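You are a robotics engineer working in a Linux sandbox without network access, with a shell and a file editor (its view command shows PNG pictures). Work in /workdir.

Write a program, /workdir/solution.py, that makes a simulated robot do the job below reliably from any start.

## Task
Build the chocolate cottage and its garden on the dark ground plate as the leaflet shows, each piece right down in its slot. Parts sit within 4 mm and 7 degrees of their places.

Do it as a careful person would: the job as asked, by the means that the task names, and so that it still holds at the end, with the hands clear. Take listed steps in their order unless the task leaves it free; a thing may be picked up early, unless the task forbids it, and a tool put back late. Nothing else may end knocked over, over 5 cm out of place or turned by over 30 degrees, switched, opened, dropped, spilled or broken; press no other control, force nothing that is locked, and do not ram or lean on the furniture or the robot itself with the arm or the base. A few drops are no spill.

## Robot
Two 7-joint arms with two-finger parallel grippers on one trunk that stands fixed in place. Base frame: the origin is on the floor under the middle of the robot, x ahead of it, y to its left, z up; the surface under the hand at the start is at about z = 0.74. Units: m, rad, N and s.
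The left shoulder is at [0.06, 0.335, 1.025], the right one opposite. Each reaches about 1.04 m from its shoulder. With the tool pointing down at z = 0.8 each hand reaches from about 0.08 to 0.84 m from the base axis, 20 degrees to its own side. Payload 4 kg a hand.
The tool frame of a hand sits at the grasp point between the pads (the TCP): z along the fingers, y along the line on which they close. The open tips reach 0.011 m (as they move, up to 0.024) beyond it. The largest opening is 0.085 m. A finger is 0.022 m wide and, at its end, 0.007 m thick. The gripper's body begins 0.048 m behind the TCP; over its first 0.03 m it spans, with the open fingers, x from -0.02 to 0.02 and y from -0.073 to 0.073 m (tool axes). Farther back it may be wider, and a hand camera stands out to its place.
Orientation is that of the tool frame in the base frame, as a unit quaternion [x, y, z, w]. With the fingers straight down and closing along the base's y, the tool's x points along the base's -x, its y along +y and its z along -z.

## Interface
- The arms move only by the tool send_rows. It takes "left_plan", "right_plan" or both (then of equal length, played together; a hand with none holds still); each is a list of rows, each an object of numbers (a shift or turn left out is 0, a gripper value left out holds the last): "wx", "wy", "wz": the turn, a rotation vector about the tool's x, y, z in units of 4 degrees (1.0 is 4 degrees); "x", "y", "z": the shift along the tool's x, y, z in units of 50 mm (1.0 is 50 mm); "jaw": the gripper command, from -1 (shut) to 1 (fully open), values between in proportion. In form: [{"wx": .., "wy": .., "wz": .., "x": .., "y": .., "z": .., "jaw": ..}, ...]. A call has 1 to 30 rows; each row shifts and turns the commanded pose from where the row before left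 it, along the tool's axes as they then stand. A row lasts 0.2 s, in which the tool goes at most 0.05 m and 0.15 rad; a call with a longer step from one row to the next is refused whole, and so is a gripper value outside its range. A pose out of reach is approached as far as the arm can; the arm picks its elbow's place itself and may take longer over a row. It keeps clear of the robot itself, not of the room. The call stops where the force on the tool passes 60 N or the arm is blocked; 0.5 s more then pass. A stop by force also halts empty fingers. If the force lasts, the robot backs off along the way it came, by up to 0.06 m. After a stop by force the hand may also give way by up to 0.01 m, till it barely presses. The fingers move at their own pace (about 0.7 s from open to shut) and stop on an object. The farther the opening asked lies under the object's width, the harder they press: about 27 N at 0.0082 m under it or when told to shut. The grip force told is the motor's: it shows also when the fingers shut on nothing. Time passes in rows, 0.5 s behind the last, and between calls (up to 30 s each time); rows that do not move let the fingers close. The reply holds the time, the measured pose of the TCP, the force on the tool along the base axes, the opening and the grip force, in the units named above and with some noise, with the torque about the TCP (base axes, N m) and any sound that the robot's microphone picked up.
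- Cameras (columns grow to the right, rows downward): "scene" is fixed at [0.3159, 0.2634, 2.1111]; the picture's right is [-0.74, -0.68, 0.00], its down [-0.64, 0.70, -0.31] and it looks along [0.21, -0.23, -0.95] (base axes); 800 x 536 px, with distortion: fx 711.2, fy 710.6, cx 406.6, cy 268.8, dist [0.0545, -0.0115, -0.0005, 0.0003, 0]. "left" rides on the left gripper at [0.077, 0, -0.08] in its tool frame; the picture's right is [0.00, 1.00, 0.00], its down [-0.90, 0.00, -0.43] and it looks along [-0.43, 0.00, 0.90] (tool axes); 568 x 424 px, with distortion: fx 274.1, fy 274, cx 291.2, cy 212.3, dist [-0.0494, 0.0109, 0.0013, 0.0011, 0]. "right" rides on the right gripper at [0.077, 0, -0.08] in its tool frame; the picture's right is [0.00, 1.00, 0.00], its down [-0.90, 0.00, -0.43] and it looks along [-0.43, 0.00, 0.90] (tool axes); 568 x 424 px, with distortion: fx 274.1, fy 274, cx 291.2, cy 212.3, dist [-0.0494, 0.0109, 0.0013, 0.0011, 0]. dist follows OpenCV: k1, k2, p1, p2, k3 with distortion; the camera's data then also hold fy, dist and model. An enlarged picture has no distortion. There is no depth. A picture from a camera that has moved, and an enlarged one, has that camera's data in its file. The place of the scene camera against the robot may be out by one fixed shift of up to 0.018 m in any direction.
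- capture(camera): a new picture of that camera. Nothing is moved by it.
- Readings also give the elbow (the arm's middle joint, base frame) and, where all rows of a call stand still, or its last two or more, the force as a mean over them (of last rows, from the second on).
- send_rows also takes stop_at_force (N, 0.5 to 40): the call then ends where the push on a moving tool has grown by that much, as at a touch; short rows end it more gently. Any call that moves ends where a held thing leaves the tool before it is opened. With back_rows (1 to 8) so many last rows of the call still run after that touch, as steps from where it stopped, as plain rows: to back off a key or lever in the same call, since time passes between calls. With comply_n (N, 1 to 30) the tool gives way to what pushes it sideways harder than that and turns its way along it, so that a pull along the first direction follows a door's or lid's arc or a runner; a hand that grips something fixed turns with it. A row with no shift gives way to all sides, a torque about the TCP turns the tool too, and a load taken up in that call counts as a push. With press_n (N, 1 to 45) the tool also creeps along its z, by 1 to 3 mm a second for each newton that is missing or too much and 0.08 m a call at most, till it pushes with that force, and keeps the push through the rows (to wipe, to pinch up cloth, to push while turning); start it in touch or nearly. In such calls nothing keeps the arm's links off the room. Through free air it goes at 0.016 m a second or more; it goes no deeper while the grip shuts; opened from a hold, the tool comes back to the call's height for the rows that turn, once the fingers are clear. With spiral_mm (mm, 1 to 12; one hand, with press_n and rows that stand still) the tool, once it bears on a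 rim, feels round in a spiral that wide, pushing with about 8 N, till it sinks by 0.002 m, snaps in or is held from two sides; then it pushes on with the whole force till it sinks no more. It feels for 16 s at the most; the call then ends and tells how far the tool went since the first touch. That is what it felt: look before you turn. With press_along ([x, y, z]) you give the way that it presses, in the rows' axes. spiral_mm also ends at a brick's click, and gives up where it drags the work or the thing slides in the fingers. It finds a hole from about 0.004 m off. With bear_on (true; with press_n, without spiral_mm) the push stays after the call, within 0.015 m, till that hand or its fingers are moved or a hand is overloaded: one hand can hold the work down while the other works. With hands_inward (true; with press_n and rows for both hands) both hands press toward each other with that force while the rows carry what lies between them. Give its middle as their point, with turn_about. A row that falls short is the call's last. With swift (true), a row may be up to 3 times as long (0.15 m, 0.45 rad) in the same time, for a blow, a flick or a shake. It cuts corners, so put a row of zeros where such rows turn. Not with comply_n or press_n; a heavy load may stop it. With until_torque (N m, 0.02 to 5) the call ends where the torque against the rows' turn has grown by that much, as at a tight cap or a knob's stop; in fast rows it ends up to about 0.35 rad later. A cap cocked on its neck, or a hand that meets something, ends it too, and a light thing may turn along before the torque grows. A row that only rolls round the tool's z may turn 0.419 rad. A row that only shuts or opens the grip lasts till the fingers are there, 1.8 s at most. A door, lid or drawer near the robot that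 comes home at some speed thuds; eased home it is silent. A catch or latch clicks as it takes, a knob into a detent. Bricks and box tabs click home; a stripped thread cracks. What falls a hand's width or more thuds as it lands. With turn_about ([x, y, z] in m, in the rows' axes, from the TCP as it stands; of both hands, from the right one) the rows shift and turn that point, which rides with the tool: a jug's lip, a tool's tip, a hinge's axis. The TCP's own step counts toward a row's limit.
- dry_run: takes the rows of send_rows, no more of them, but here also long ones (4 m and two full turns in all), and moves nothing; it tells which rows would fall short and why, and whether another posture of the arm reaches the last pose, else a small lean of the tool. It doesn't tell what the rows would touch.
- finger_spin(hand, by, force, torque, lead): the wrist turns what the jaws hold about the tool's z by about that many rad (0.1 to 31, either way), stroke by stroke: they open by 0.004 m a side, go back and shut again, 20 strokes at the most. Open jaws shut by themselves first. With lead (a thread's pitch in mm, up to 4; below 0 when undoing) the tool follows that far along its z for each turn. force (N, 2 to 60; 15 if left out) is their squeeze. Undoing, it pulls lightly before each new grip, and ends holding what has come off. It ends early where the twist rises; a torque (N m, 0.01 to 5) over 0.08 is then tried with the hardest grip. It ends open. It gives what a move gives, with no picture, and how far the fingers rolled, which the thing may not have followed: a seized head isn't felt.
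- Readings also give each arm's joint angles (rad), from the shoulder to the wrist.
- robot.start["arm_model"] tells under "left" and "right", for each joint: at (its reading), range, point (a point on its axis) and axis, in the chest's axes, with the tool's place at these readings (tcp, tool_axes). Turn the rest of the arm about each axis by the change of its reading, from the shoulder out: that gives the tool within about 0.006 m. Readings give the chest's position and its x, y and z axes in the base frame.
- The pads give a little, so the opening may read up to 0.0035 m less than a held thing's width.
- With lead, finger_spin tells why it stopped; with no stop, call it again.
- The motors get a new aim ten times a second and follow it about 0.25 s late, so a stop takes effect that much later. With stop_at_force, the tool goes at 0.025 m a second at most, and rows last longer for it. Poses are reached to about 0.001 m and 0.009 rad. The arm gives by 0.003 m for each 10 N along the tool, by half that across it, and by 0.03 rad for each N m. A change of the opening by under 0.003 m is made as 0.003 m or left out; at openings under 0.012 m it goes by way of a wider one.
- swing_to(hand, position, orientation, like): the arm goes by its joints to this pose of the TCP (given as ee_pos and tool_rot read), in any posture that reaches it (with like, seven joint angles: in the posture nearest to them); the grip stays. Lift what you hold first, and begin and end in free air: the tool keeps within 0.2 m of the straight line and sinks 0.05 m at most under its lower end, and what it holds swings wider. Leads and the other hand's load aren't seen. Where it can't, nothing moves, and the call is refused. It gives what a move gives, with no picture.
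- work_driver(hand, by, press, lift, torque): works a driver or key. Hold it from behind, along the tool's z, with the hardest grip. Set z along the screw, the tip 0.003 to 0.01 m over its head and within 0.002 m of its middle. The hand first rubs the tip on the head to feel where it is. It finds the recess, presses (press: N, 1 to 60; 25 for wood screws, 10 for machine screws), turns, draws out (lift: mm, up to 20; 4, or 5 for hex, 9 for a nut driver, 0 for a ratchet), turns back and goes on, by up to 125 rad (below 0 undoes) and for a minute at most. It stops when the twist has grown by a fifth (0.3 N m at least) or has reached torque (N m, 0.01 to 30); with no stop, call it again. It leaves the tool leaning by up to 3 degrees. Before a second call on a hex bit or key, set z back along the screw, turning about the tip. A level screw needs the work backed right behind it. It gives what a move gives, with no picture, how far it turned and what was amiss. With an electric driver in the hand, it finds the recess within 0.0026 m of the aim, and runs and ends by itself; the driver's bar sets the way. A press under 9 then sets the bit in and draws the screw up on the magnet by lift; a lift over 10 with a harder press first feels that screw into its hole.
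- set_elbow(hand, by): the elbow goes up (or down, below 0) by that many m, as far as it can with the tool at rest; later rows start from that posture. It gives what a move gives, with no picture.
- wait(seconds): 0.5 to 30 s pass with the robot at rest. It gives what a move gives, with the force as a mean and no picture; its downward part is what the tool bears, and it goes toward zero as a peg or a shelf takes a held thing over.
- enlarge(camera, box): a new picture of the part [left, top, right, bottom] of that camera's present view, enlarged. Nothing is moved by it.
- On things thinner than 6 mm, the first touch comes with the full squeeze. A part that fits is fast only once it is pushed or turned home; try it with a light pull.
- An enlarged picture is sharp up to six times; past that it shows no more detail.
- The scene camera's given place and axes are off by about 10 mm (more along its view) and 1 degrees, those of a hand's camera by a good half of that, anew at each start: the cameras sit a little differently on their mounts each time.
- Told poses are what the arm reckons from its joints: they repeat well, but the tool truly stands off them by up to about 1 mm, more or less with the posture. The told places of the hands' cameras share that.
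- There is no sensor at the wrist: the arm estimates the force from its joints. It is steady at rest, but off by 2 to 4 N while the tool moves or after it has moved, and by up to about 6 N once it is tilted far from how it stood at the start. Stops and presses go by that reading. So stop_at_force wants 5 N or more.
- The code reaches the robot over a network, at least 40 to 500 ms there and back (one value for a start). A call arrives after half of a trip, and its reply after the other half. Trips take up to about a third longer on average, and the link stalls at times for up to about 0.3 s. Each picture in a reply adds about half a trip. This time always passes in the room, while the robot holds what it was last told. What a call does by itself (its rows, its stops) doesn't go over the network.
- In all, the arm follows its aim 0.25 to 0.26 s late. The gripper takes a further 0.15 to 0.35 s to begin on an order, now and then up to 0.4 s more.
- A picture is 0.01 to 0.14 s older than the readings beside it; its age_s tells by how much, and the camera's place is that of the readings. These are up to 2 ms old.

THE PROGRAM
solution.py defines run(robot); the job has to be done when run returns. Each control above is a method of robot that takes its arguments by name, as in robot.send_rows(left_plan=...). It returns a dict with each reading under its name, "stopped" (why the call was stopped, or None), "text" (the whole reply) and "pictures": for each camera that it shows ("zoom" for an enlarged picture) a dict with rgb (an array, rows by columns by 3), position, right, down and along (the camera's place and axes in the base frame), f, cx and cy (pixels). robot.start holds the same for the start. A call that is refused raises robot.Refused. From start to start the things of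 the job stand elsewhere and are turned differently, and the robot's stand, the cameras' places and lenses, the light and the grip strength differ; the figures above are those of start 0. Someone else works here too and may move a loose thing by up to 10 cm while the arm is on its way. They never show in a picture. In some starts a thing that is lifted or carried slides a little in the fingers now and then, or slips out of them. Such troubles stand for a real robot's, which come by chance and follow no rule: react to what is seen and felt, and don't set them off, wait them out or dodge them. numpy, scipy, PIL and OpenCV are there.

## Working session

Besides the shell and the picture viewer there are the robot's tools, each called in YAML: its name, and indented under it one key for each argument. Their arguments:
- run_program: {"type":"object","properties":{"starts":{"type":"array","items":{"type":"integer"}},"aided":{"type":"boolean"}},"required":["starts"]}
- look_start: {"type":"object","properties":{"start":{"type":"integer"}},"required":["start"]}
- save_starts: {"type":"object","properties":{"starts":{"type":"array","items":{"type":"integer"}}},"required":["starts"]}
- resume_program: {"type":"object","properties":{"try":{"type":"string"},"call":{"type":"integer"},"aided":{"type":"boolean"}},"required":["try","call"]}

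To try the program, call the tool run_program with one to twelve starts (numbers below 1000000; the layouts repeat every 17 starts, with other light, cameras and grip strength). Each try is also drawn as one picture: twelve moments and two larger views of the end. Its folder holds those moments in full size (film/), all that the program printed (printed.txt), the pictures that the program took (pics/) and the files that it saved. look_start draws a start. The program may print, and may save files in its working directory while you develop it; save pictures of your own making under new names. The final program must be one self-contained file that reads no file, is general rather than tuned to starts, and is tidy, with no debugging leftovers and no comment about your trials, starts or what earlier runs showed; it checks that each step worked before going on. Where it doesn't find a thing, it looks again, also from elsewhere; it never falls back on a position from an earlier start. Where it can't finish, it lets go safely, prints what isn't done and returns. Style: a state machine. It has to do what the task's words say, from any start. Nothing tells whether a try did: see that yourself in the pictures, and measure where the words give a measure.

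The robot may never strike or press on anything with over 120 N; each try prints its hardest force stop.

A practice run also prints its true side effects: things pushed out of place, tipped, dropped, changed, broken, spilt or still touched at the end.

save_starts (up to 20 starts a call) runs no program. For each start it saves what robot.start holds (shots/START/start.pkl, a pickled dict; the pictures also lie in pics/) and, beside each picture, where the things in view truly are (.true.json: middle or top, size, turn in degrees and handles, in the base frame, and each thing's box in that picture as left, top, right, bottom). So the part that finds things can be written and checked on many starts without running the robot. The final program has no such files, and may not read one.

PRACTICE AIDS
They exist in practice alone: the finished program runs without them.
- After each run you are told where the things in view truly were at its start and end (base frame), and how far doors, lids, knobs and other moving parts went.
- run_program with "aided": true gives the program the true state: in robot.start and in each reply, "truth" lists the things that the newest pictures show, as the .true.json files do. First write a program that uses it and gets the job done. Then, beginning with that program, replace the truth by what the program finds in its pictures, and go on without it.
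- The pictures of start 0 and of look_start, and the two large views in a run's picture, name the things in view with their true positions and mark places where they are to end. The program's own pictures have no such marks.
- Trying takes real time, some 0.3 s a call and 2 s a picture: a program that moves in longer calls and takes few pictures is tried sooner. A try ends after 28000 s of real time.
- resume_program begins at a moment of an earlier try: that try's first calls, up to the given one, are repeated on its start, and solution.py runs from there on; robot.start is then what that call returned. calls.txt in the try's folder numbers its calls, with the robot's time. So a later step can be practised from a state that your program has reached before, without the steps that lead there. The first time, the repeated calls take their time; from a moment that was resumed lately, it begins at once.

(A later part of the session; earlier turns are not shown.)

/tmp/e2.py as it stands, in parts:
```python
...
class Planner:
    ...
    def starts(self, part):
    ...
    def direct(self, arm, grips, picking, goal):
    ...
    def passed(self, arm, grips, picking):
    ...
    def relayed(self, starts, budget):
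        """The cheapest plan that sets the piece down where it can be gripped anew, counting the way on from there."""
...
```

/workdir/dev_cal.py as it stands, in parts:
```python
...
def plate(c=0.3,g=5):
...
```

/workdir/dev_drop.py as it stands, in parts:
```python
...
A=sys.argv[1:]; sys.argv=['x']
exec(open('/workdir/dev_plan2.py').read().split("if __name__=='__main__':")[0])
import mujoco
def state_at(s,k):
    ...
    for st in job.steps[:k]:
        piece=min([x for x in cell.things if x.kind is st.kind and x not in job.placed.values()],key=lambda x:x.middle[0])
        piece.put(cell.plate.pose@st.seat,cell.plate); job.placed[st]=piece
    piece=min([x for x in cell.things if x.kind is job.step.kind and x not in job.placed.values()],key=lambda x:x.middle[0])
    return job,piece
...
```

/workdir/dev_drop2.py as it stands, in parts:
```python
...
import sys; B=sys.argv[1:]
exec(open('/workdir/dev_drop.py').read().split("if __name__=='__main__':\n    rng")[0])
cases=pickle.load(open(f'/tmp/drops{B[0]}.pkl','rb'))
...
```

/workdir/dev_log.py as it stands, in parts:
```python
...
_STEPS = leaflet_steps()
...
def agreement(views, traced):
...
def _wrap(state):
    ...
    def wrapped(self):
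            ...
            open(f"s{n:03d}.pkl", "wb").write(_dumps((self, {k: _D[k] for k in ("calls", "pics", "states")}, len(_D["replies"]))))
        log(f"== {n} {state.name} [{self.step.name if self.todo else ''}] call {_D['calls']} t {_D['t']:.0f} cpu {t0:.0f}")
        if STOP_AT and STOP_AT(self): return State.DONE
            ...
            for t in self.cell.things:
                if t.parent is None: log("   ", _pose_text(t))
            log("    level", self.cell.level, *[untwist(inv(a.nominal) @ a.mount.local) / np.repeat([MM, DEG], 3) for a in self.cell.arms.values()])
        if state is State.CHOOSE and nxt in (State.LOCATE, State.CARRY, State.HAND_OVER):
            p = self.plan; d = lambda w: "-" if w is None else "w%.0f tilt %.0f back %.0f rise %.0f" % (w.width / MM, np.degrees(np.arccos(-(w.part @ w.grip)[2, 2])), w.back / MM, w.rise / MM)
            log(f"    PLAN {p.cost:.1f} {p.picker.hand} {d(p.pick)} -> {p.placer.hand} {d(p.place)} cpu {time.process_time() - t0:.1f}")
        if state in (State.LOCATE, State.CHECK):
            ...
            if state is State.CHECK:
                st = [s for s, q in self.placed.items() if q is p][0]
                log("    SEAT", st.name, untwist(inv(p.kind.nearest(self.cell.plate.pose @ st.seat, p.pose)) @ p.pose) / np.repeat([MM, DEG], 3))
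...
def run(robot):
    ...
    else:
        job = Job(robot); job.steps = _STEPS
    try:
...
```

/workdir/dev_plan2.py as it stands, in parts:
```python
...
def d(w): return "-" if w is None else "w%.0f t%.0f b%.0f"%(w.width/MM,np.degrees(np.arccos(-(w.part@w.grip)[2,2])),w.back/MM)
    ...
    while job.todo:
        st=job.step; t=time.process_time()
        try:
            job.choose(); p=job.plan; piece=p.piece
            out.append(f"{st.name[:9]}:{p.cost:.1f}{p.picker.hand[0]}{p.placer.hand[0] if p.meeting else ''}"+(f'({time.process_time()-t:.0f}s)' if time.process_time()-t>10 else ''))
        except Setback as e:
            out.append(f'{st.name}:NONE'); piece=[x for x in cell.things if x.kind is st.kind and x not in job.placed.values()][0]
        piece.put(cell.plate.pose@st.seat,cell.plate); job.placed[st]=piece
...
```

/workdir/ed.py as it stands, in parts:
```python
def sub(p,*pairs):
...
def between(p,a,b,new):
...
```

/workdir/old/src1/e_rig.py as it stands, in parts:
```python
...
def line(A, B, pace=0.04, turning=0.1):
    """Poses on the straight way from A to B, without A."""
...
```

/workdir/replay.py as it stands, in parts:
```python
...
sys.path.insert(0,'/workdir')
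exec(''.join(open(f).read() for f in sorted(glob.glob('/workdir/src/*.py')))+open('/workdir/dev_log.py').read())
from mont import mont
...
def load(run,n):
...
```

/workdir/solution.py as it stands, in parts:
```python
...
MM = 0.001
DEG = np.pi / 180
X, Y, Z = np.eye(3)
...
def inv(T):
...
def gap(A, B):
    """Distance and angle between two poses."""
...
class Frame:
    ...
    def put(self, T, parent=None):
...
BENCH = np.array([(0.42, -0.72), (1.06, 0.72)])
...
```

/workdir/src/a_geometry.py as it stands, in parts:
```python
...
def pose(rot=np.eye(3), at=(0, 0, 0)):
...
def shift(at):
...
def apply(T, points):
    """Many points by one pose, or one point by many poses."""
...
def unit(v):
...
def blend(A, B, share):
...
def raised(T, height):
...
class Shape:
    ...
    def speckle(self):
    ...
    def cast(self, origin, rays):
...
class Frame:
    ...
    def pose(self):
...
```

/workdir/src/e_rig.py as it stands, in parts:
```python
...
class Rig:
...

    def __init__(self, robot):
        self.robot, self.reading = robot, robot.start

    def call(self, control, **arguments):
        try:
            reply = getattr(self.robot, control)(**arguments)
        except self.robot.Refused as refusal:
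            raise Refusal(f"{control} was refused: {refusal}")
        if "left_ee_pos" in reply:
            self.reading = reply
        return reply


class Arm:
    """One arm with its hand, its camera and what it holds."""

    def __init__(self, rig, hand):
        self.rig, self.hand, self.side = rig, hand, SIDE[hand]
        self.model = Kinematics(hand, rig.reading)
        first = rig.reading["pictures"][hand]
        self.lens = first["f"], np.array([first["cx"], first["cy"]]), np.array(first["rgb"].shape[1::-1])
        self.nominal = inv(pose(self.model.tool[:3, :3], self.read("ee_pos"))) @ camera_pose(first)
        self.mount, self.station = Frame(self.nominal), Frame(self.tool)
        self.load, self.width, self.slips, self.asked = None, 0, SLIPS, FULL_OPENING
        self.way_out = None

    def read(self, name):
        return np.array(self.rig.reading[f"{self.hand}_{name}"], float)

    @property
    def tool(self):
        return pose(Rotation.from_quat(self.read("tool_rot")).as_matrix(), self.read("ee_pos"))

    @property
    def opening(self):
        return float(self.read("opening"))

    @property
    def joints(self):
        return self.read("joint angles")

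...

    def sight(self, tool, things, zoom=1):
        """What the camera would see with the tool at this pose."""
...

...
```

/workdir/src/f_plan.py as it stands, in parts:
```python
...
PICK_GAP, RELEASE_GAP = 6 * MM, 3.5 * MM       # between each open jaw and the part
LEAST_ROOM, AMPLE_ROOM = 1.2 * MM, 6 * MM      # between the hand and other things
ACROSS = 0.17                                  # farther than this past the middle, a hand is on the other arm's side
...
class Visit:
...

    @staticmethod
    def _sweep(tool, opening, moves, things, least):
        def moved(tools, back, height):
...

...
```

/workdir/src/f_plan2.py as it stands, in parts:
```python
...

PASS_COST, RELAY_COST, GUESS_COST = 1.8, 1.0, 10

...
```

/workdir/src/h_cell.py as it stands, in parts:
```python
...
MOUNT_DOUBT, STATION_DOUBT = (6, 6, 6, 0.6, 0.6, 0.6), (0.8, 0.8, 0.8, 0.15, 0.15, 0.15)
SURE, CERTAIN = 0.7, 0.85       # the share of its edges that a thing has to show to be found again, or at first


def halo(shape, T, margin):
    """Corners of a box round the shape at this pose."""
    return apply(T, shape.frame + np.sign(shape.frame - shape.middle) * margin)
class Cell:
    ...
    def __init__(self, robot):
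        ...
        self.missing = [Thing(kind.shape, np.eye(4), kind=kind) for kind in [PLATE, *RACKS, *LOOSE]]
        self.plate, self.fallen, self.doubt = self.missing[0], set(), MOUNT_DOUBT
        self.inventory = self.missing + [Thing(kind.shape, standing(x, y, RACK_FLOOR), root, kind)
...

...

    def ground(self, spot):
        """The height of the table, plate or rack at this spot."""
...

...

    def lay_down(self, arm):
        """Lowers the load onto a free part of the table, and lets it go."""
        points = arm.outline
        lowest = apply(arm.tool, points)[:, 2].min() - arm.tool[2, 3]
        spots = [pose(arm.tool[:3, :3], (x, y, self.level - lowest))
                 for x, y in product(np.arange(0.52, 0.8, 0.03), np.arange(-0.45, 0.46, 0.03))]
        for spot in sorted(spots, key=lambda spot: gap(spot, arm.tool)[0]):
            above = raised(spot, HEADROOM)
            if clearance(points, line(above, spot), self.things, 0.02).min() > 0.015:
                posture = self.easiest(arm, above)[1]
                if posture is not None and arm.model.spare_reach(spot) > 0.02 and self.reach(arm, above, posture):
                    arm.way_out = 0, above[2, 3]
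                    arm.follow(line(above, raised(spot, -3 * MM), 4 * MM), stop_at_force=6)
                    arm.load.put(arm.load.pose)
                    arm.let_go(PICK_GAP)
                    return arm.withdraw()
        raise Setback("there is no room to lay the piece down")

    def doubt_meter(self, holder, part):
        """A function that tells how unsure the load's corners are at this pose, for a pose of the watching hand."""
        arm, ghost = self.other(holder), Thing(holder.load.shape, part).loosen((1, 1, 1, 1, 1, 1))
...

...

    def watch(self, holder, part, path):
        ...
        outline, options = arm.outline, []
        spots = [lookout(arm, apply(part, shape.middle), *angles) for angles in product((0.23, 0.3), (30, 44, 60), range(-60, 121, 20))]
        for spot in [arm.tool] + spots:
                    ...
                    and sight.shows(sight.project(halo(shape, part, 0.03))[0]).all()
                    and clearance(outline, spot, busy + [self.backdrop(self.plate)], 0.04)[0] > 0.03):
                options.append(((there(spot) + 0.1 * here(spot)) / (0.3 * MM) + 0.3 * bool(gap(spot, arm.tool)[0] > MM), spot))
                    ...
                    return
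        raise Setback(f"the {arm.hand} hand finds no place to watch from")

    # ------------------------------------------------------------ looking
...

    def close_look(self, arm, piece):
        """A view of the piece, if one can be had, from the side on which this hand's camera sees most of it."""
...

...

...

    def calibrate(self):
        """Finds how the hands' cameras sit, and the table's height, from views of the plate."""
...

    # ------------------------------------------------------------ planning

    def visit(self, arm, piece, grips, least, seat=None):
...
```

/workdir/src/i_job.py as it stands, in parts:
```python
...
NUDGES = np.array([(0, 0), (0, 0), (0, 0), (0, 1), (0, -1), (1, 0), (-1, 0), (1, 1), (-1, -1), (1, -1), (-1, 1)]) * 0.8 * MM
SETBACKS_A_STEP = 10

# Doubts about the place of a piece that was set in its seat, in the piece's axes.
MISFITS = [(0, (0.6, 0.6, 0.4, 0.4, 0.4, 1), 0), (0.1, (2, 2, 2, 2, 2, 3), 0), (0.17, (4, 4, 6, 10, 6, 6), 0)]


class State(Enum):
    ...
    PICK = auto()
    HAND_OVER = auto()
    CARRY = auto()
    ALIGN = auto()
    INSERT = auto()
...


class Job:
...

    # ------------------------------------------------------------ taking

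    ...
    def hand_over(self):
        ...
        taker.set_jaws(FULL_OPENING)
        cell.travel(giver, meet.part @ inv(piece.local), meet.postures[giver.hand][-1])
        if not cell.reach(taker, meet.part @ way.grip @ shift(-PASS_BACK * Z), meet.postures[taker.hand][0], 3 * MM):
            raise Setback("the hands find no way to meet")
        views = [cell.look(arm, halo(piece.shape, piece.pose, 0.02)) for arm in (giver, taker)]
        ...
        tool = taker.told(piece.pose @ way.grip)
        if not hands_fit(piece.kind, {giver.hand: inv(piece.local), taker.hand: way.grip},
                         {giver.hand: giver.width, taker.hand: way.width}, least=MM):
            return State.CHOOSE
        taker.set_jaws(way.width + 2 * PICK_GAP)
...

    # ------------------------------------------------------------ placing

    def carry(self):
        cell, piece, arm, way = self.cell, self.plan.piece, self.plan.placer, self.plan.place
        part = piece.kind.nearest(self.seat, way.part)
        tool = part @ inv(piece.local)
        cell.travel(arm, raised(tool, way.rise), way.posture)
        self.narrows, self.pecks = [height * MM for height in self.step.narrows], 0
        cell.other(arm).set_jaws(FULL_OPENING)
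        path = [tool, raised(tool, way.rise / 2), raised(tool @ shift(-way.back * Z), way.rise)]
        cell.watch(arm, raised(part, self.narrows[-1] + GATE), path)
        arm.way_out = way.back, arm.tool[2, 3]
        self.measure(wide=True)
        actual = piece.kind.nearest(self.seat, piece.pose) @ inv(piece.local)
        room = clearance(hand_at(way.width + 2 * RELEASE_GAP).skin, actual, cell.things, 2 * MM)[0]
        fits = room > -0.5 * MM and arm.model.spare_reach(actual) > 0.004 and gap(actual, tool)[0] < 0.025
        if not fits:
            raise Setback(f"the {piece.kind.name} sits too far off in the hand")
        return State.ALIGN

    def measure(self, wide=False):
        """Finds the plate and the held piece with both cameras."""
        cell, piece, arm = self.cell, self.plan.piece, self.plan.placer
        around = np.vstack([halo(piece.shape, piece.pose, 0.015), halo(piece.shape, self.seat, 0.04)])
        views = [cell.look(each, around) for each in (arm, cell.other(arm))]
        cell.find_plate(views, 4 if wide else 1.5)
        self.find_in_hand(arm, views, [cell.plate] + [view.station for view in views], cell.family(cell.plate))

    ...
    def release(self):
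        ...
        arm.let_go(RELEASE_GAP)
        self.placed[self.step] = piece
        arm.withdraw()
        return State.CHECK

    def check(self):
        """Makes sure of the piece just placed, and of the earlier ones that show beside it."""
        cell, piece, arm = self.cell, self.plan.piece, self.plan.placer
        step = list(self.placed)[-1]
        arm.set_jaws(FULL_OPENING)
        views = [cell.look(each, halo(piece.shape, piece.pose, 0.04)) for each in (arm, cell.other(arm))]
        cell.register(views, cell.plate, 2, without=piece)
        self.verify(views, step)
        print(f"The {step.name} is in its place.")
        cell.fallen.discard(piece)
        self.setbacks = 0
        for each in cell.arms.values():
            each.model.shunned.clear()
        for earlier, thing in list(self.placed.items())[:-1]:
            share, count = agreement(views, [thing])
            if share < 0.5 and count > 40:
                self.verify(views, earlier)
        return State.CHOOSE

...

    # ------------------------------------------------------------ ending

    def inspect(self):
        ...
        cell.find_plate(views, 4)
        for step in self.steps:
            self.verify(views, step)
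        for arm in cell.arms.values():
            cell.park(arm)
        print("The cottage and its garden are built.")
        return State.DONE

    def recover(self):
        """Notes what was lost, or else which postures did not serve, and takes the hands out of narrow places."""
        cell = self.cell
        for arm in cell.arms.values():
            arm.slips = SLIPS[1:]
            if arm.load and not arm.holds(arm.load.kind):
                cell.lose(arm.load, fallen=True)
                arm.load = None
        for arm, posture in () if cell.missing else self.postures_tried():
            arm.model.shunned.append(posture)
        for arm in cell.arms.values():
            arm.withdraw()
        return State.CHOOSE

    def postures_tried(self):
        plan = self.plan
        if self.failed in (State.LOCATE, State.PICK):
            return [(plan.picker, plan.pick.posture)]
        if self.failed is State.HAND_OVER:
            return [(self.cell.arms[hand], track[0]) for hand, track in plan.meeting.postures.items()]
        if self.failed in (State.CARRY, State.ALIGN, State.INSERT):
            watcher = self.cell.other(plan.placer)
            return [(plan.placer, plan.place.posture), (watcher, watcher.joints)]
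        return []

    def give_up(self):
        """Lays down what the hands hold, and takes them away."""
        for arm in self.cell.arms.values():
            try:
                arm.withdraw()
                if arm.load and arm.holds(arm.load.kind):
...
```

```bash
cd /workdir; cat > /tmp/e3.py <<'EOF'
import sys; sys.path.insert(0,'/workdir')
from ed import *
sub('h_cell.py',
 ('self.plate, self.fallen, self.doubt','self.plate, self.strays, self.doubt'),
 ('''SURE, CERTAIN = 0.7, 0.85       # the share of its edges that a thing has to show to be found again, or at first
''','''SURE, CERTAIN = 0.7, 0.85       # the share of its edges that a thing has to show to be found again, or at first

# Doubts about the place of a piece that should stand in its seat or its rack, in the piece's axes.
MISFITS = [(0, (0.6, 0.6, 0.4, 0.4, 0.4, 1), 0), (0.1, (2, 2, 2, 2, 2, 3), 0), (0.17, (4, 4, 6, 10, 6, 6), 0)]
'''))
between('h_cell.py','    def ground(self','    @staticmethod\n    def is_parked','''    def backdrop(self, points):
        """A leaning wall right behind the plate and these points, where the leaflet may stand."""
        return Thing(BACKDROP, shift((np.vstack([points, self.plate.corners])[:, 0].max() + 0.025, 0, self.level)))

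    def lose(self, thing, astray=False):
        """Forgets where the thing is. A stray may lie anyhow, and is taken before the others of its kind."""
        thing.put(thing.pose)
        self.missing.append(thing)
        self.strays |= {thing} if astray else set()

    # ------------------------------------------------------------ moving

    def router(self, arm, low=False):
        scene = arm, self.other(arm), self.things + [self.table], self.floor
        return Carrier(*scene, Relief(self.things, self.plate, self.level)) if low else Router(*scene)

    def reach(self, arm, goal, posture, apart=0.02, low=False):
        """Takes the tool to the goal if there is a way, and if the other hand is so far from it."""
        hems_in = -arm.side * goal[1, 3] > ACROSS and not self.is_parked(self.other(arm))
        if hems_in or not self.router(arm).arms_are_apart(posture, [goal], apart):
            return False
        detour, departed = False, False
        for _ in range(4):
            legs = self.router(arm, low).route(arm.tool, arm.joints, goal, posture, detour)
            if legs is None:
                break
            if legs[0][1] is None and len(legs) > 1 and not departed:
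                arm.go(legs[0][0])
                departed = True
                continue
            try:
                for target, q in legs:
                    arm.go(target) if q is None else arm.swing(target, q)
                return True
            except Refusal:
                detour = True
        return False

    def travel(self, arm, goal, posture):
        """Takes the tool to the goal, with a load low if it can; the other arm makes way if it has to."""
        other = self.other(arm)
        if arm.side * (other.tool[1, 3] - goal[1, 3]) > 0.03:
            self.park(other)
        for low in (True, False) if arm.load else (False,):
            if self.reach(arm, goal, posture, low=low) or self.park(other) and self.reach(arm, goal, posture, low=low):
                return
        if not (self.park(arm) and self.park(other) and self.reach(arm, goal, posture)):
            raise Setback(f"the {arm.hand} arm finds no free way")

''')
between('h_cell.py','    def lay_down(self','    def doubt_meter','''    def lay_down(self, arm):
        """Lowers the load, however it is held, onto a free part of the table, and lets it go."""
        piece, points, relief = arm.load, arm.outline, Relief(self.things, self.plate, self.level)
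        middle, lowest = piece.middle, apply(arm.tool, points)[:, 2].min()
        places = np.array(list(product(np.arange(0.52, 0.8, 0.02), np.arange(-0.5, 0.51, 0.02))))
        for place in places[np.argsort(relief.harm(places) + 2 * np.linalg.norm(places - middle[:2], axis=1))]:
            spot = shift(np.r_[place - middle[:2], self.level - lowest]) @ arm.tool
            above = raised(spot, HEADROOM)
            if arm.model.spare_reach(np.array([spot, above])).min() > 0.02:
                room = clearance(points, line(above, spot), self.things, 0.02).min()
                posture = self.easiest(arm, above)[1] if room > 0.015 else None
                if posture is not None:
                    self.travel(arm, above, posture)
                    arm.way_out = 0.03, above[2, 3]
                    arm.set_down(spot)
                    self.lose(piece, astray=True)
                    return arm.withdraw()
        raise Setback("there is no room to lay the piece down")

''')
sub('h_cell.py',
 ('product((0.23, 0.3), (30, 44, 60), range(-60, 121, 20))]','product((0.23, 0.3), (30, 44, 60), range(-60, 121, 20))]'),
 ('busy + [self.backdrop(self.plate)]','busy + [self.backdrop(part[:3, 3])]'),
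 ('''        raise Setback(f"the {arm.hand} hand finds no place to watch from")
''','''        if not self.park(arm):
            raise Setback(f"the {arm.hand} hand cannot make way")
'''))
between('h_cell.py','    def close_look(self','    def calibrate','''    def look_round(self, spots, distance, count, around=None):
        """Views from the places that show most of the spots, and from different sides."""
        focus, views, seen = spots.mean(0), [], []

        def shown(sight):
            eye = sight.pose[:3, 3]
            free = cast(sight.things, eye, unit(spots - eye))[0] > np.linalg.norm(spots - eye, axis=1) - 2 * MM
            return unit(eye - focus), free & sight.shows(sight.project(spots)[0])

        def gain(option):
            arm, tool, _ = option
            way, worth = shown(arm.sight(tool, self.things + self.other(arm).body))
            for earlier, old in seen:
                worth = worth * np.where(old, 0.1 + 0.5 * min(np.linalg.norm(way - earlier), 1), 1)
            return worth.sum() * (1 if -arm.side * tool[1, 3] < ACROSS else 0.4)

        options = [(arm, lookout(arm, focus, distance, *angles), angles) for arm in self.arms.values() if not arm.load
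                   for angles in product((35, 55, 78), range(-60, 121, 30))]
        options = [(arm, tool, angles) for arm, tool, angles in options if arm.model.spare_reach(tool) > 0.025]
        for _ in range(min(count + 6, len(options))):
            arm, _, angles = options.pop(np.argmax([gain(option) for option in options]))
            arm.set_jaws(FULL_OPENING)
            if self.face(arm, focus, distance, *angles):
                views.append(self.look(arm, around))
                fit(views[-1:], [views[-1].station], self.things, rounds=1)
                seen.append(shown(views[-1]))
                if len(views) == count:
                    break
        return views

    def close_looks(self, piece, count, margin=0.03):
        spots = apply(piece.pose, piece.shape.speckle[0][:150])
        return self.look_round(spots, 0.25, count, halo(piece.shape, piece.pose, margin))

    def recheck(self, piece, place, views):
        """Fits a piece anew, in doubt also from elsewhere; unless it is at this place, it is taken as lost."""
        place = piece.kind.nearest(place, piece.pose)
        for last in (False, True):
            piece.put(place, piece.parent)
            views = views + (self.close_looks(piece, 2) if last else [])
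            refind(views, piece.free(np.zeros(6)), MISFITS)
            share, count = agreement(views, [piece])
            if piece.kind.sits_at(piece.pose, place) and (share > 0.5 and count > 15 or last and (share > 0.35 or count <= 15)):
                piece.put(blend(place, piece.pose, 0.6), piece.parent)
                return True
        self.lose(piece, astray=True)
        return False

    def review(self, views, things):
        """Rechecks the pieces that the views don't show as they should."""
        for thing in things:
            share, count = agreement(views, [thing])
            if thing.kind.pinches and share < 0.5 and count > 30:
                self.recheck(thing, thing.pose, [])

    def identify(self, arm, view, root):
        """Places a missing thing if the view shows it resting as usual, and a close look bears that out."""
        family = self.family(root)
        for poses in guesses(view, root.kind, self.level)[:3]:
            if view.shows(view.project(apply(poses[0], root.shape.skin))[0]).mean() < 0.85:
                continue
            close, verdicts = self.look(arm, halo(root.shape, poses[0], 0.02)), []
            for T in poses:
                root.put(T)
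                close.station.change = np.zeros(6)
                fit([close], [root.loosen((6, 6, 0, 0, 0, 7)), close.station], family, searches=2)
                verdicts.append((support([close], family) * (exposure(close, family) > 0.65), root.pose))
            share, T = max(verdicts, key=lambda verdict: verdict[0])
            if share > CERTAIN:
                root.put(T)
                self.missing.remove(root)
                view.things += family
                for thing in self.things:
                    if thing.parent is None and thing.kind in LOOSE and thing is not root:
                        if distances(thing.corners, family, MM).min() < -2 * MM:
                            self.lose(thing)
                return

    def search(self, wanted):
        """Looks from one place after another for things that rest as usual; pieces that don't show so are strays."""
        last = [t.middle[:2] for t in wanted if t.middle[2] > self.level - 0.1] or [(0.7, 0)] * (self.plate in wanted)
        places = [(y >= 0, x, y, 65, 20) for x, y in last[:1]] + [(y < 0, x, y, 55, 50) for x, y in last[:1]]
        places += [(left, x, y if left else -y, elevation, azimuth) for x, y, elevation, azimuth in (
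            (0.7, 0.33, 65, 0), (0.8, 0.15, 55, 40), (0.8, 0.48, 55, -20), (0.6, 0.1, 75, 60), (0.6, 0.5, 75, -30),
            (0.88, 0.3, 50, 10)) for left in (True, False)]
        for left, x, y, elevation, azimuth in places:
            if not set(wanted) & set(self.missing):
                return
            arm = self.arms["left" if left else "right"]
            if not arm.load:
                arm.set_jaws(FULL_OPENING)
                if self.face(arm, np.array([x, y, self.level]), 0.36, elevation, azimuth):
                    view = self.look(arm)
                    for root in [thing for thing in wanted if thing in self.missing]:
                        self.identify(arm, view, root)
        for thing in set(wanted) & set(self.missing):
            if not thing.kind.pinches:
                raise Setback(f"the {thing.kind.name} is not found")
            self.strays.add(thing)

    def pin_down(self, piece, T):
        """Looks closely at where a stray may be; if it is there, places it and gives the views."""
        piece.put(T)
        views, span, verdicts = self.close_looks(piece, 3), piece.shape.radius + 0.015, [(0, T)]
        low = np.maximum(piece.middle - span, (-1, -1, self.level))
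        for score, T in likely_poses(views, piece.kind, low, piece.middle + span)[:5] if len(views) > 1 else ():
            piece.put(piece.kind.levelled(T))
            fit(views, [piece.loosen((2, 2, 2, 4, 4, 4))], [piece], searches=2)
            sunk = max(-distances(apply(piece.pose, piece.shape.skin), self.things + [self.table], MM).min() - 2 * MM, 0)
            verdicts.append((support(views, [piece]) + min(2 * score, 0.3) - min(30 * sunk, 0.2), piece.pose))
        share, T = max(verdicts, key=lambda verdict: verdict[0])
        if share < SURE:
            return []
        piece.put(piece.kind.levelled(T))
        under = [base for base in self.things if not base.kind.pinches and np.isfinite(cast([base], piece.middle, -Z[None])[0][0])]
        piece.put(piece.pose, *under[:1])
        self.missing.remove(piece)
        return views

    def hunt(self, piece):
        """Finds a stray however it lies, beginning where it was last, and makes sure of the pieces near it."""
        last = np.clip(piece.middle[:2], *BENCH + [(0.14, 0.1), (-0.2, -0.1)])
        grounds = sorted(product((0.6, 0.8), np.arange(-0.48, 0.49, 0.24)), key=lambda place: np.linalg.norm(place - last))
        for place in [last, *np.array(grounds)]:
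            spots = np.array([(*place + step, self.level + 0.02) for step in product(np.linspace(-0.13, 0.13, 11), repeat=2)])
            views, tried = self.look_round(spots, 0.32, 3), []
            low, high = np.r_[place - 0.2, self.level], np.r_[place + 0.2, self.floor]
            for score, T in likely_poses(views, piece.kind, low, high) if len(views) > 1 else ():
                middle = apply(T, piece.shape.middle)
                if score > 0.02 and len(tried) < 3 and all(np.linalg.norm(middle - old) > 0.03 for old in tried):
                    tried.append(middle)
                    close = self.pin_down(piece, T)
                    for view in views + close if close else ():
                        view.things.append(piece)
                    if close:
                        near = [thing for thing in self.things if cdist([thing.middle[:2]], [last, middle[:2]]).min() < 0.15]
                        return self.review(views + close, [thing for thing in near if thing is not piece])
        piece.put(shift(np.r_[last, self.level]))
        raise Setback(f"the {piece.kind.name} is not found")

''')
between('h_cell.py','\n    # ------------------------------------------------------------ planning',None,'')
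sub('e_rig.py',('''    def sight(self''','''    def set_down(self, tool):
        """Lowers the load till it touches, about at this pose of the tool, and lets it go."""
        piece = self.load
        self.go(raised(tool, self.tool[2, 3] - tool[2, 3]))
        self.follow(line(self.tool, raised(tool, 0.012), 4 * MM) + line(raised(tool, 0.012), raised(
            tool, -3 * MM * (not piece.kind.soft)), 2 * MM), stop_at_force=6)
        piece.put(piece.pose)
        self.let_go(PICK_GAP)

    def sight(self'''))
sub('i_job.py',('''SETBACKS_A_STEP = 10

# Doubts about the place of a piece that was set in its seat, in the piece's axes.
MISFITS = [(0, (0.6, 0.6, 0.4, 0.4, 0.4, 1), 0), (0.1, (2, 2, 2, 2, 2, 3), 0), (0.17, (4, 4, 6, 10, 6, 6), 0)]
''','''TRIES = 30                      # so often it may choose anew or recover before it gives up, unless it gets further
'''),('''    HAND_OVER = auto()
''','''    HAND_OVER = auto()
    SET_DOWN = auto()
'''))
between('i_job.py','    def __init__(self, robot):','    # ------------------------------------------------------------ taking','''    def __init__(self, robot):
        self.cell, self.steps = Cell(robot), leaflet_steps()
        self.state, self.failed, self.tries, self.fewest = State.SURVEY, None, 0, len(self.steps)
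        self.step, self.plan, self.narrows, self.pecks = self.steps[0], None, [], 0

    def run(self):
        while self.state is not State.DONE:
            self.tries += self.state in (State.CHOOSE, State.RECOVER)
            self.state = self.state if self.tries <= TRIES else State.GIVE_UP
            try:
                self.state = getattr(self, self.state.name.lower())()
            except Setback as setback:
                print(f"Setback in {self.state.name}: {setback}")
                self.state, self.failed = State.RECOVER, self.state

    def seated(self, step):
        """The piece that sits in the step's seat, if there is one."""
        seat = self.cell.plate.pose @ step.seat
        pieces = [thing for thing in self.cell.family(self.cell.plate) if thing.kind is step.kind]
        return next((piece for piece in pieces if step.kind.sits_at(piece.pose, seat)), None)

    @property
    def todo(self):
        return [step for step in self.steps if not self.seated(step)]

    @property
    def seat(self):
        """Where the piece of this step is let go."""
        return raised(self.cell.plate.pose @ self.step.seat, self.step.let_go * MM)

    @property
    def onward(self):
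        """The state in which the plan goes on with the piece in a hand."""
        return State.HAND_OVER if self.plan.meeting else State.SET_DOWN if self.plan.relayed else State.CARRY

    # ------------------------------------------------------------ finding and choosing

    def survey(self):
        cell = self.cell
        if cell.doubt == MOUNT_DOUBT:
            cell.search([cell.plate])
            cell.calibrate()
        cell.search([thing for thing in cell.missing if thing not in cell.strays])
        for piece in [thing for thing in cell.missing if thing in cell.strays]:
            cell.hunt(piece)
        return State.CHOOSE

    def choose(self):
        cell, todo = self.cell, self.todo
        if cell.missing:
            return State.SURVEY
        if not todo:
            return State.INSPECT
        held, placed = [arm.load for arm in cell.arms.values() if arm.load], [self.seated(step) for step in self.steps]
        self.step = next((step for step in todo if held and step.kind is held[0].kind), todo[0])
        spare = sorted((t for t in cell.things if t.kind is self.step.kind and t not in placed), key=lambda t: t.middle[0])
        for least, pieces in product(LEAST_ROOMS, [held] if held else [[t for t in spare if t in cell.strays] or spare]):
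            self.plan = None
            for piece in pieces:
                if price(self.plan) > GOOD_COST:
                    self.plan = cheapest([self.plan, Planner(cell, piece, self.seat, least).plan()])
            if self.plan:
                return State.LOCATE if self.plan.pick else self.onward
        raise Setback(f"no grip takes the {self.step.name} to its place")

    def locate(self):
        """Looks at the piece from right above its grip."""
        cell, piece, arm, way = self.cell, self.plan.piece, self.plan.picker, self.plan.pick
        tool, root = way.tool(piece.kind, piece.pose), piece.chain[0]
        hover = raised(tool @ shift(-0.045 * Z), way.rise)
        if arm.model.spare_reach(hover) < 0.012:
            hover = raised(tool @ shift(-way.back * Z), way.rise)
        arm.set_jaws(FULL_OPENING)
        if not cell.router(arm).arms_are_apart(way.posture, [tool, raised(tool, way.rise), hover]):
            cell.park(cell.other(arm))
        cell.travel(arm, hover, way.posture)
        view = cell.look(arm, halo(piece.shape, piece.pose, 0.02 if root is piece else 0.05))
        if cell.register([view], root, 4) < (0.5 if root in cell.strays else SURE):
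            cell.lose(root)
            raise Setback(f"the {root.kind.name} is not where it was")
        if root is not piece and agreement([view], [piece])[0] < 0.65 and not cell.recheck(piece, piece.pose, [view]):
            raise Setback(f"the {piece.kind.name} is not where it was")
        distance, angle = gap(tool, way.tool(piece.kind, piece.pose))
        stayed = gap(arm.tool, hover)[0] < 5 * MM
        return State.PICK if stayed and distance < 8 * MM and angle < 6 * DEG else State.CHOOSE

''')
sub('f_plan.py',('''LEAST_ROOM, AMPLE_ROOM = 1.2 * MM, 6 * MM      # between the hand and other things''','''LEAST_ROOMS = (1.2 * MM, 0.3 * MM, -0.4 * MM)  # between the hand and other things, as far as need drives it
AMPLE_ROOM = 6 * MM'''))
sub('f_plan2.py',('PASS_COST, RELAY_COST, GUESS_COST = 1.8, 1.0, 10','GOOD_COST, PASS_COST, RELAY_COST, GUESS_COST = 2.3, 1.8, 1.0, 10'))
sub('i_job.py',('''        arm.withdraw()
        return State.HAND_OVER if self.plan.meeting else State.CARRY
''','''        arm.withdraw()
        return self.onward
'''),
('''        for least, pieces in product(LEAST_ROOMS, [held] if held else [[t for t in spare if t in cell.strays] or spare]):
            self.plan = None
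            for piece in pieces:
''','''        for least in LEAST_ROOMS:
            self.plan = None
            for piece in held or [thing for thing in spare if thing in cell.strays] or spare:
'''),
('''        cell.travel(giver, meet.part @ inv(piece.local), meet.postures[giver.hand][-1])
        if not cell.reach(taker, meet.part @ way.grip @ shift(-PASS_BACK * Z), meet.postures[taker.hand][0], 3 * MM):
''','''        cell.travel(giver, meet.part @ meet.grips[giver.hand], meet.postures[giver.hand][-1])
        offered = piece.kind.nearest(piece.pose, meet.part)
        piece.put(offered, giver.station)
        giver.note_grip()
        if not cell.reach(taker, offered @ way.grip @ shift(-PASS_BACK * Z), meet.postures[taker.hand][0], 3 * MM):
'''),
('''        if not hands_fit(piece.kind, {giver.hand: inv(piece.local), taker.hand: way.grip},
                         {giver.hand: giver.width, taker.hand: way.width}, least=MM):
''','''        distance, angle = gap(offered @ way.grip, piece.pose @ way.grip)
        grips, widths = {giver.hand: inv(piece.local), taker.hand: way.grip}, {giver.hand: giver.width, taker.hand: way.width}
        if distance > 0.02 or angle > 10 * DEG or not hands_fit(piece.kind, grips, widths, least=MM):
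'''),
('''    # ------------------------------------------------------------ placing

    def carry(self):
        cell, piece, arm, way = self.cell, self.plan.piece, self.plan.placer, self.plan.place
''','''    # ------------------------------------------------------------ placing

    def can_leave(self, part, gap_):
        """Whether the hand, holding the piece as it now does, can leave it at this pose."""
        arm, way = self.plan.placer, self.plan.place
        tool, things = part @ inv(arm.load.local), self.cell.things + [self.cell.table]
        distance, angle = gap(tool, part @ way.grip)
        room = clearance(hand_at(way.width + 2 * gap_).skin, tool, things, 2 * MM)[0]
        return room > -0.5 * MM and arm.model.spare_reach(tool) > 0.004 and distance < 0.025 and angle < 15 * DEG

    def set_down(self):
        """Leaves the piece on the table, to be gripped anew."""
        cell, piece, arm, way = self.cell, self.plan.piece, self.plan.placer, self.plan.place
        cell.travel(arm, raised(way.part @ way.grip, way.rise), way.posture)
        self.find_in_hand(arm, [cell.look(arm, halo(piece.shape, piece.pose, 0.02))], [], [])
        if not self.can_leave(way.part, PICK_GAP):
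            return State.CHOOSE
        arm.way_out = way.back, (way.part @ way.grip)[2, 3] + way.rise
        arm.set_down(way.part @ inv(piece.local))
        piece.put(way.part)
        cell.strays.add(piece)
        arm.withdraw()
        return State.CHOOSE

    def carry(self):
        cell, piece, arm, way = self.cell, self.plan.piece, self.plan.placer, self.plan.place
'''),
('''        actual = piece.kind.nearest(self.seat, piece.pose) @ inv(piece.local)
        room = clearance(hand_at(way.width + 2 * RELEASE_GAP).skin, actual, cell.things, 2 * MM)[0]
        fits = room > -0.5 * MM and arm.model.spare_reach(actual) > 0.004 and gap(actual, tool)[0] < 0.025
        if not fits:
            raise Setback(f"the {piece.kind.name} sits too far off in the hand")
        return State.ALIGN
''','''        return State.ALIGN if self.can_leave(piece.kind.nearest(self.seat, way.part), RELEASE_GAP) else State.CHOOSE
'''),
('''        self.placed[self.step] = piece
''',''))
between('i_job.py','    def check(self):','    # ------------------------------------------------------------ ending','''    def check(self):
        """Makes sure of the piece just placed, and of the earlier ones that show beside it."""
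        cell, piece, arm = self.cell, self.plan.piece, self.plan.placer
        arm.set_jaws(FULL_OPENING)
        views = [cell.look(each, halo(piece.shape, piece.pose, 0.04)) for each in (arm, cell.other(arm))]
        cell.register(views, cell.plate, 2, without=piece)
        if not cell.recheck(piece, cell.plate.pose @ self.step.seat, views):
            raise Setback(f"the {self.step.name} is not in its place")
        print(f"The {self.step.name} is in its place.")
        cell.strays.discard(piece)
        cell.review(views, [thing for thing in cell.family(cell.plate) if thing is not piece])
        if len(self.todo) < self.fewest:
            self.tries, self.fewest = 0, len(self.todo)
        for each in cell.arms.values():
            each.model.shunned.clear()
        return State.CHOOSE

''')
sub('i_job.py',('''        for step in self.steps:
            self.verify(views, step)
        for arm in cell.arms.values():
''','''        for step in self.steps:
            piece = self.seated(step)
            if not (piece and cell.recheck(piece, cell.plate.pose @ step.seat, views)):
                raise Setback(f"the {step.name} is not in its place")
        for arm in cell.arms.values():
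'''))
between('i_job.py','    def recover(self):','    def give_up(self):','''    def recover(self):
        """Notes what was lost, or else which postures did not serve, and takes the hands out of narrow places."""
        cell = self.cell
        for arm in cell.arms.values():
            arm.slips = SLIPS[1:]
            if arm.load and not arm.holds(arm.load.kind):
                cell.lose(arm.load, astray=True)
                arm.load = None
        for arm, posture in () if cell.missing else self.postures_tried():
            arm.model.shunned.append(posture)
        if self.failed is State.PICK and self.plan.piece in cell.things:
            cell.lose(self.plan.piece, astray=True)
        for arm in cell.arms.values():
            arm.withdraw()
            if arm.load and self.failed is State.CHOOSE:
                cell.lay_down(arm)
        return State.CHOOSE

    def postures_tried(self):
        plan = self.plan
        if self.failed in (State.LOCATE, State.PICK):
            return [(plan.picker, plan.pick.posture)]
        if self.failed is State.HAND_OVER and plan.meeting:
            return [(self.cell.arms[hand], track[0]) for hand, track in plan.meeting.postures.items()]
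        if self.failed in (State.SET_DOWN, State.CARRY, State.ALIGN, State.INSERT):
            watcher = self.cell.other(plan.placer)
            return [(plan.placer, plan.place.posture), (watcher, watcher.joints)]
        return []

''')
# dev tools
import re
def dsub(p,*pairs):
    s=open(p).read()
    for a,b in pairs:
        assert a in s,(p,a); s=s.replace(a,b)
    open(p,'w').write(s)
dsub('/workdir/dev_log.py',("[{self.step.name if self.todo else ''}]","[{self.todo[0].name if self.todo else ''}]"),
 ("nxt in (State.LOCATE, State.CARRY, State.HAND_OVER)","nxt in (State.LOCATE, State.CARRY, State.HAND_OVER, State.SET_DOWN)"),
 ("{d(p.place)} cpu","{d(p.place)} {'RELAY %s' % np.round(p.place.part[:2, 3] * 1000) if p.relayed else ''}{'MEET %s' % np.round(p.meeting.part[:3, 3] * 1000) if p.meeting else ''} cpu"),
 ("st = [s for s, q in self.placed.items() if q is p][0]","st = self.step"),
 ("if t.parent is None: log","if t.parent is None or t in self.cell.strays: log"),
 ("job = Job(robot); job.steps = _STEPS","job = Job(robot); job.steps = _STEPS; job.step = _STEPS[0]"))
dsub('/workdir/dev_plan2.py',("st=job.step; t=","st=job.todo[0]; t="),("{p.placer.hand[0] if p.meeting else ''}","{p.placer.hand[0] if p.meeting else '~' if p.relayed else ''}"),
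 ("x not in job.placed.values()][0]","x.parent is not cell.plate][0]"),("; job.placed[st]=piece",""),("+(f'({time.process_time()-t:.0f}s)' if time.process_time()-t>10","+(str(np.round((p.meeting or p.place).part[:3,3]*1000)) if p.meeting or p.relayed else '')+(f'({time.process_time()-t:.0f}s)' if time.process_time()-t>10"))
dsub('/workdir/dev_drop.py',("x not in job.placed.values()","x.parent is not cell.plate"),("; job.placed[st]=piece",""),("    piece=min([x for x in cell.things if x.kind is job.step.kind","    job.step=job.steps[k]\n    piece=min([x for x in cell.things if x.kind is job.step.kind"))
EOF
python3 /tmp/e3.py; export OMP_NUM_THREADS=1; (timeout 550 python3 dev_plan2.py 1 6 > /tmp/p1.txt 2>&1 &); timeout 550 python3 dev_plan2.py 0 5; sleep 20; cat /tmp/p1.txt
```

```text
0 back gabl:4.8lr[665. -30. 822.] front gab:1.8l right wal:2.1l left wall:1.3l chimney:2.0l door:2.2l right roo:1.4r left roof:6.7r~[570.  70. 740.] chimney t:2.0l wafer rol:3.2r toadstool:1.9r lower tre:1.9r toadstool:4.3l(25s) upper tre:2.5r middle fe:1.3r left fenc:0.8r right fen:0.7r
5 back gabl:3.8lr[665. -12. 816.] front gab:1.0l right wal:1.3l left wall:0.8l chimney:1.2l door:1.6l right roo:1.7r left roof:10.5rl[665. 127. 840.] chimney t:1.9l wafer rol:3.1r toadstool:2.0l lower tre:0.9r toadstool:3.6r upper tre:2.9r middle fe:1.4r left fenc:0.8r right fen:1.0r
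1 back gabl:0.9l front gab:1.4l right wal:3.2l left wall:1.5l chimney:1.2l door:2.9l right roo:1.8r left roof:7.0r~[ 570. -130.  740.](16s) chimney t:1.7l wafer rol:3.1r toadstool:1.8r(12s) lower tre:4.1rl[665. 125. 794.] toadstool:4.7r(26s) upper tre:2.2r middle fe:1.4r left fenc:0.8r right fen:1.2r
```

```bash
cd /workdir; export OMP_NUM_THREADS=1; cat /tmp/p1.txt | tail -1; cat > /tmp/t18.py <<'EOF'
import sys; B=sys.argv[1:]
exec(open('/workdir/dev_drop.py').read().split("if __name__=='__main__':\n    rng")[0])
for s in map(int,B[1:]):
    job,piece=state_at(s,int(B[0])); cell=job.cell
    if int(B[0])==7: piece=[x for x in cell.things if x.kind is ROOF and x.parent is None][0]
    P=Planner(cell,piece,job.seat,1.2*MM); st=P.starts(piece.pose); t=time.process_time()
    a=cheapest(P.direct(*x,P.seat) for x in st); t1=time.process_time(); b=cheapest(P.passed(*x) for x in st); t2=time.process_time(); c=P.relayed(st,np.inf); t3=time.process_time()
    txt=f'{s} plate {cell.plate.middle[:2]*1000} piece {piece.middle[:2]*1000} direct {price(a):.1f} ({t1-t:.0f}s) pass {price(b):.1f} ({t2-t1:.0f}s)'
    if b: txt+=f' meet {b.meeting.cost:.1f} {apply(b.meeting.part,piece.shape.middle)*1000} off {b.pick.grip[1,3]*1000:.0f} {b.place.grip[1,3]*1000:.0f}'
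    txt+=f' relay {price(c):.1f} ({t3-t2:.0f}s)'
    if c: txt+=f' {apply(c.place.part,piece.shape.middle)*1000} harm {P.relief.harm(apply(c.place.part,piece.shape.middle)):.1f} off {c.pick.grip[1,3]*1000:.0f} onward {price(cheapest(P.direct(*x,P.seat) for x in P.starts(c.place.part))):.1f}'
    print(txt,flush=True)
EOF
(timeout 560 python3 /tmp/t18.py 7 1 3 5 7 9 11 13 15 > /tmp/p1.txt 2>&1 &); timeout 560 python3 /tmp/t18.py 7 0 2 4 6 8 10 12 14 16; sleep 5; cat /tmp/p1.txt
```

```text
1 back gabl:0.9l front gab:1.4l right wal:3.2l left wall:1.5l chimney:1.2l door:2.9l right roo:1.8r left roof:7.0r~[ 570. -130.  740.](16s) chimney t:1.7l wafer rol:3.1r toadstool:1.8r(12s) lower tre:4.1rl[665. 125. 794.] toadstool:4.7r(26s) upper tre:2.2r middle fe:1.4r left fenc:0.8r right fen:1.2r
0 plate [722. -71.] piece [ 831.95 -379.14] direct inf (0s) pass 9.2 (2s) meet 1.3 [665.15  77.03 835.29] off -26 22 relay 6.7 (8s) [570.    70.   748.75] harm 0.7 off -7 onward 3.6
2 plate [699. -49.] piece [ 890.94 -366.14] direct inf (0s) pass 9.1 (2s) meet 1.3 [665.15  80.53 853.89] off -35 11 relay 12.2 (5s) [ 740.   -360.    748.75] harm 0.0 off -7 onward 6.9
4 plate [707. -18.] piece [ 789.06 -371.14] direct inf (0s) pass 9.5 (2s) meet 1.1 [665.15 110.82 854.79] off -21 34 relay 6.6 (6s) [560.    80.   748.75] harm 0.9 off -3 onward 3.3
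6 plate [682. -74.] piece [ 852.99 -375.15] direct inf (0s) pass 9.1 (2s) meet 1.2 [665.15  88.69 845.06] off -38 9 relay 7.9 (6s) [680.   100.   748.75] harm 0.0 off 12 onward 3.8
8 plate [685. -59.] piece [ 774.04 -384.14] direct inf (0s) pass 9.7 (1s) meet 1.0 [665.15  82.03 853.17] off -24 35 relay 9.9 (6s) [ 740.   -310.    748.75] harm 0.0 off -3 onward 6.2
10 plate [669. -74.] piece [ 790.02 -372.15] direct inf (0s) pass 10.2 (1s) meet 1.1 [710.15  57.03 850.87] off -41 19 relay 13.6 (2s) [ 760.   -280.    748.75] harm 0.0 off -3 onward inf
12 plate [669. -32.] piece [ 820.97 -244.15] direct inf (0s) pass 8.8 (3s) meet 1.2 [710.15  92.54 864.67] off -48 5 relay 11.9 (2s) [ 660.   -210.    748.75] harm 0.0 off 17 onward 6.3
14 plate [696. -59.] piece [ 792.01 -285.15] direct inf (0s) pass 10.1 (1s) meet 1.2 [710.15  97.03 851.14] off -41 19 relay 9.0 (6s) [ 680.   -460.    748.75] harm 0.0 off -3 onward 5.4
16 plate [700. -31.] piece [ 826.93 -266.13] direct inf (0s) pass 9.0 (3s) meet 1.1 [665.15  92.54 864.67] off -48 5 relay 6.8 (2s) [560.    90.   748.75] harm 0.8 off -7 onward 3.3
1 plate [705. -30.] piece [ 869.98 -384.15] direct inf (0s) pass 9.1 (2s) meet 1.2 [665.15  86.58 861.98] off -37 13 relay 7.0 (18s) [ 570.   -130.    748.75] harm 0.6 off -7 onward 4.1
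3 plate [733. -51.] piece [ 791.99 -383.15] direct inf (0s) pass 10.7 (1s) meet 1.7 [626.54  17.03 861.74] off -41 19 relay 5.9 (15s) [570.   -60.   748.75] harm 0.5 off -3 onward 3.6
5 plate [666. -38.] piece [ 782.98 -277.15] direct inf (0s) pass 10.5 (1s) meet 1.1 [665.15 124.08 847.68] off -28 35 relay 14.1 (2s) [ 790.   -200.    748.75] harm 0.3 off -3 onward inf
7 plate [674. -57.] piece [ 806.97 -376.15] direct inf (0s) pass 10.4 (1s) meet 1.2 [710.15  91.36 839.75] off -28 19 relay 12.1 (3s) [ 710.   -240.    748.75] harm 0.0 off -41 onward 5.4
9 plate [697. -46.] piece [ 851.96 -359.14] direct inf (0s) pass 9.2 (1s) meet 1.3 [665.15 110.34 850.1 ] off -20 30 relay 11.2 (3s) [ 740.   -350.    748.75] harm 0.0 off -2 onward 6.7
11 plate [663. -52.] piece [ 801.06 -275.14] direct inf (0s) pass 9.8 (2s) meet 1.2 [665.15 110.34 850.1 ] off -20 30 relay 11.1 (5s) [ 730.   -320.    748.75] harm 0.0 off -3 onward 7.7
13 plate [699. -62.] piece [ 860.99 -384.15] direct inf (0s) pass 9.3 (2s) meet 1.2 [665.15  91.17 853.91] off -43 9 relay 13.7 (3s) [ 750.   -320.    748.75] harm 0.0 off 17 onward 8.0
15 plate [707. -65.] piece [ 794.96 -387.15] direct inf (0s) pass 10.1 (1s) meet 1.3 [710.15  82.49 841.14] off -24 35 relay 14.3 (1s) [ 760.   -330.    748.75] harm 0.0 off -3 onward inf
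```

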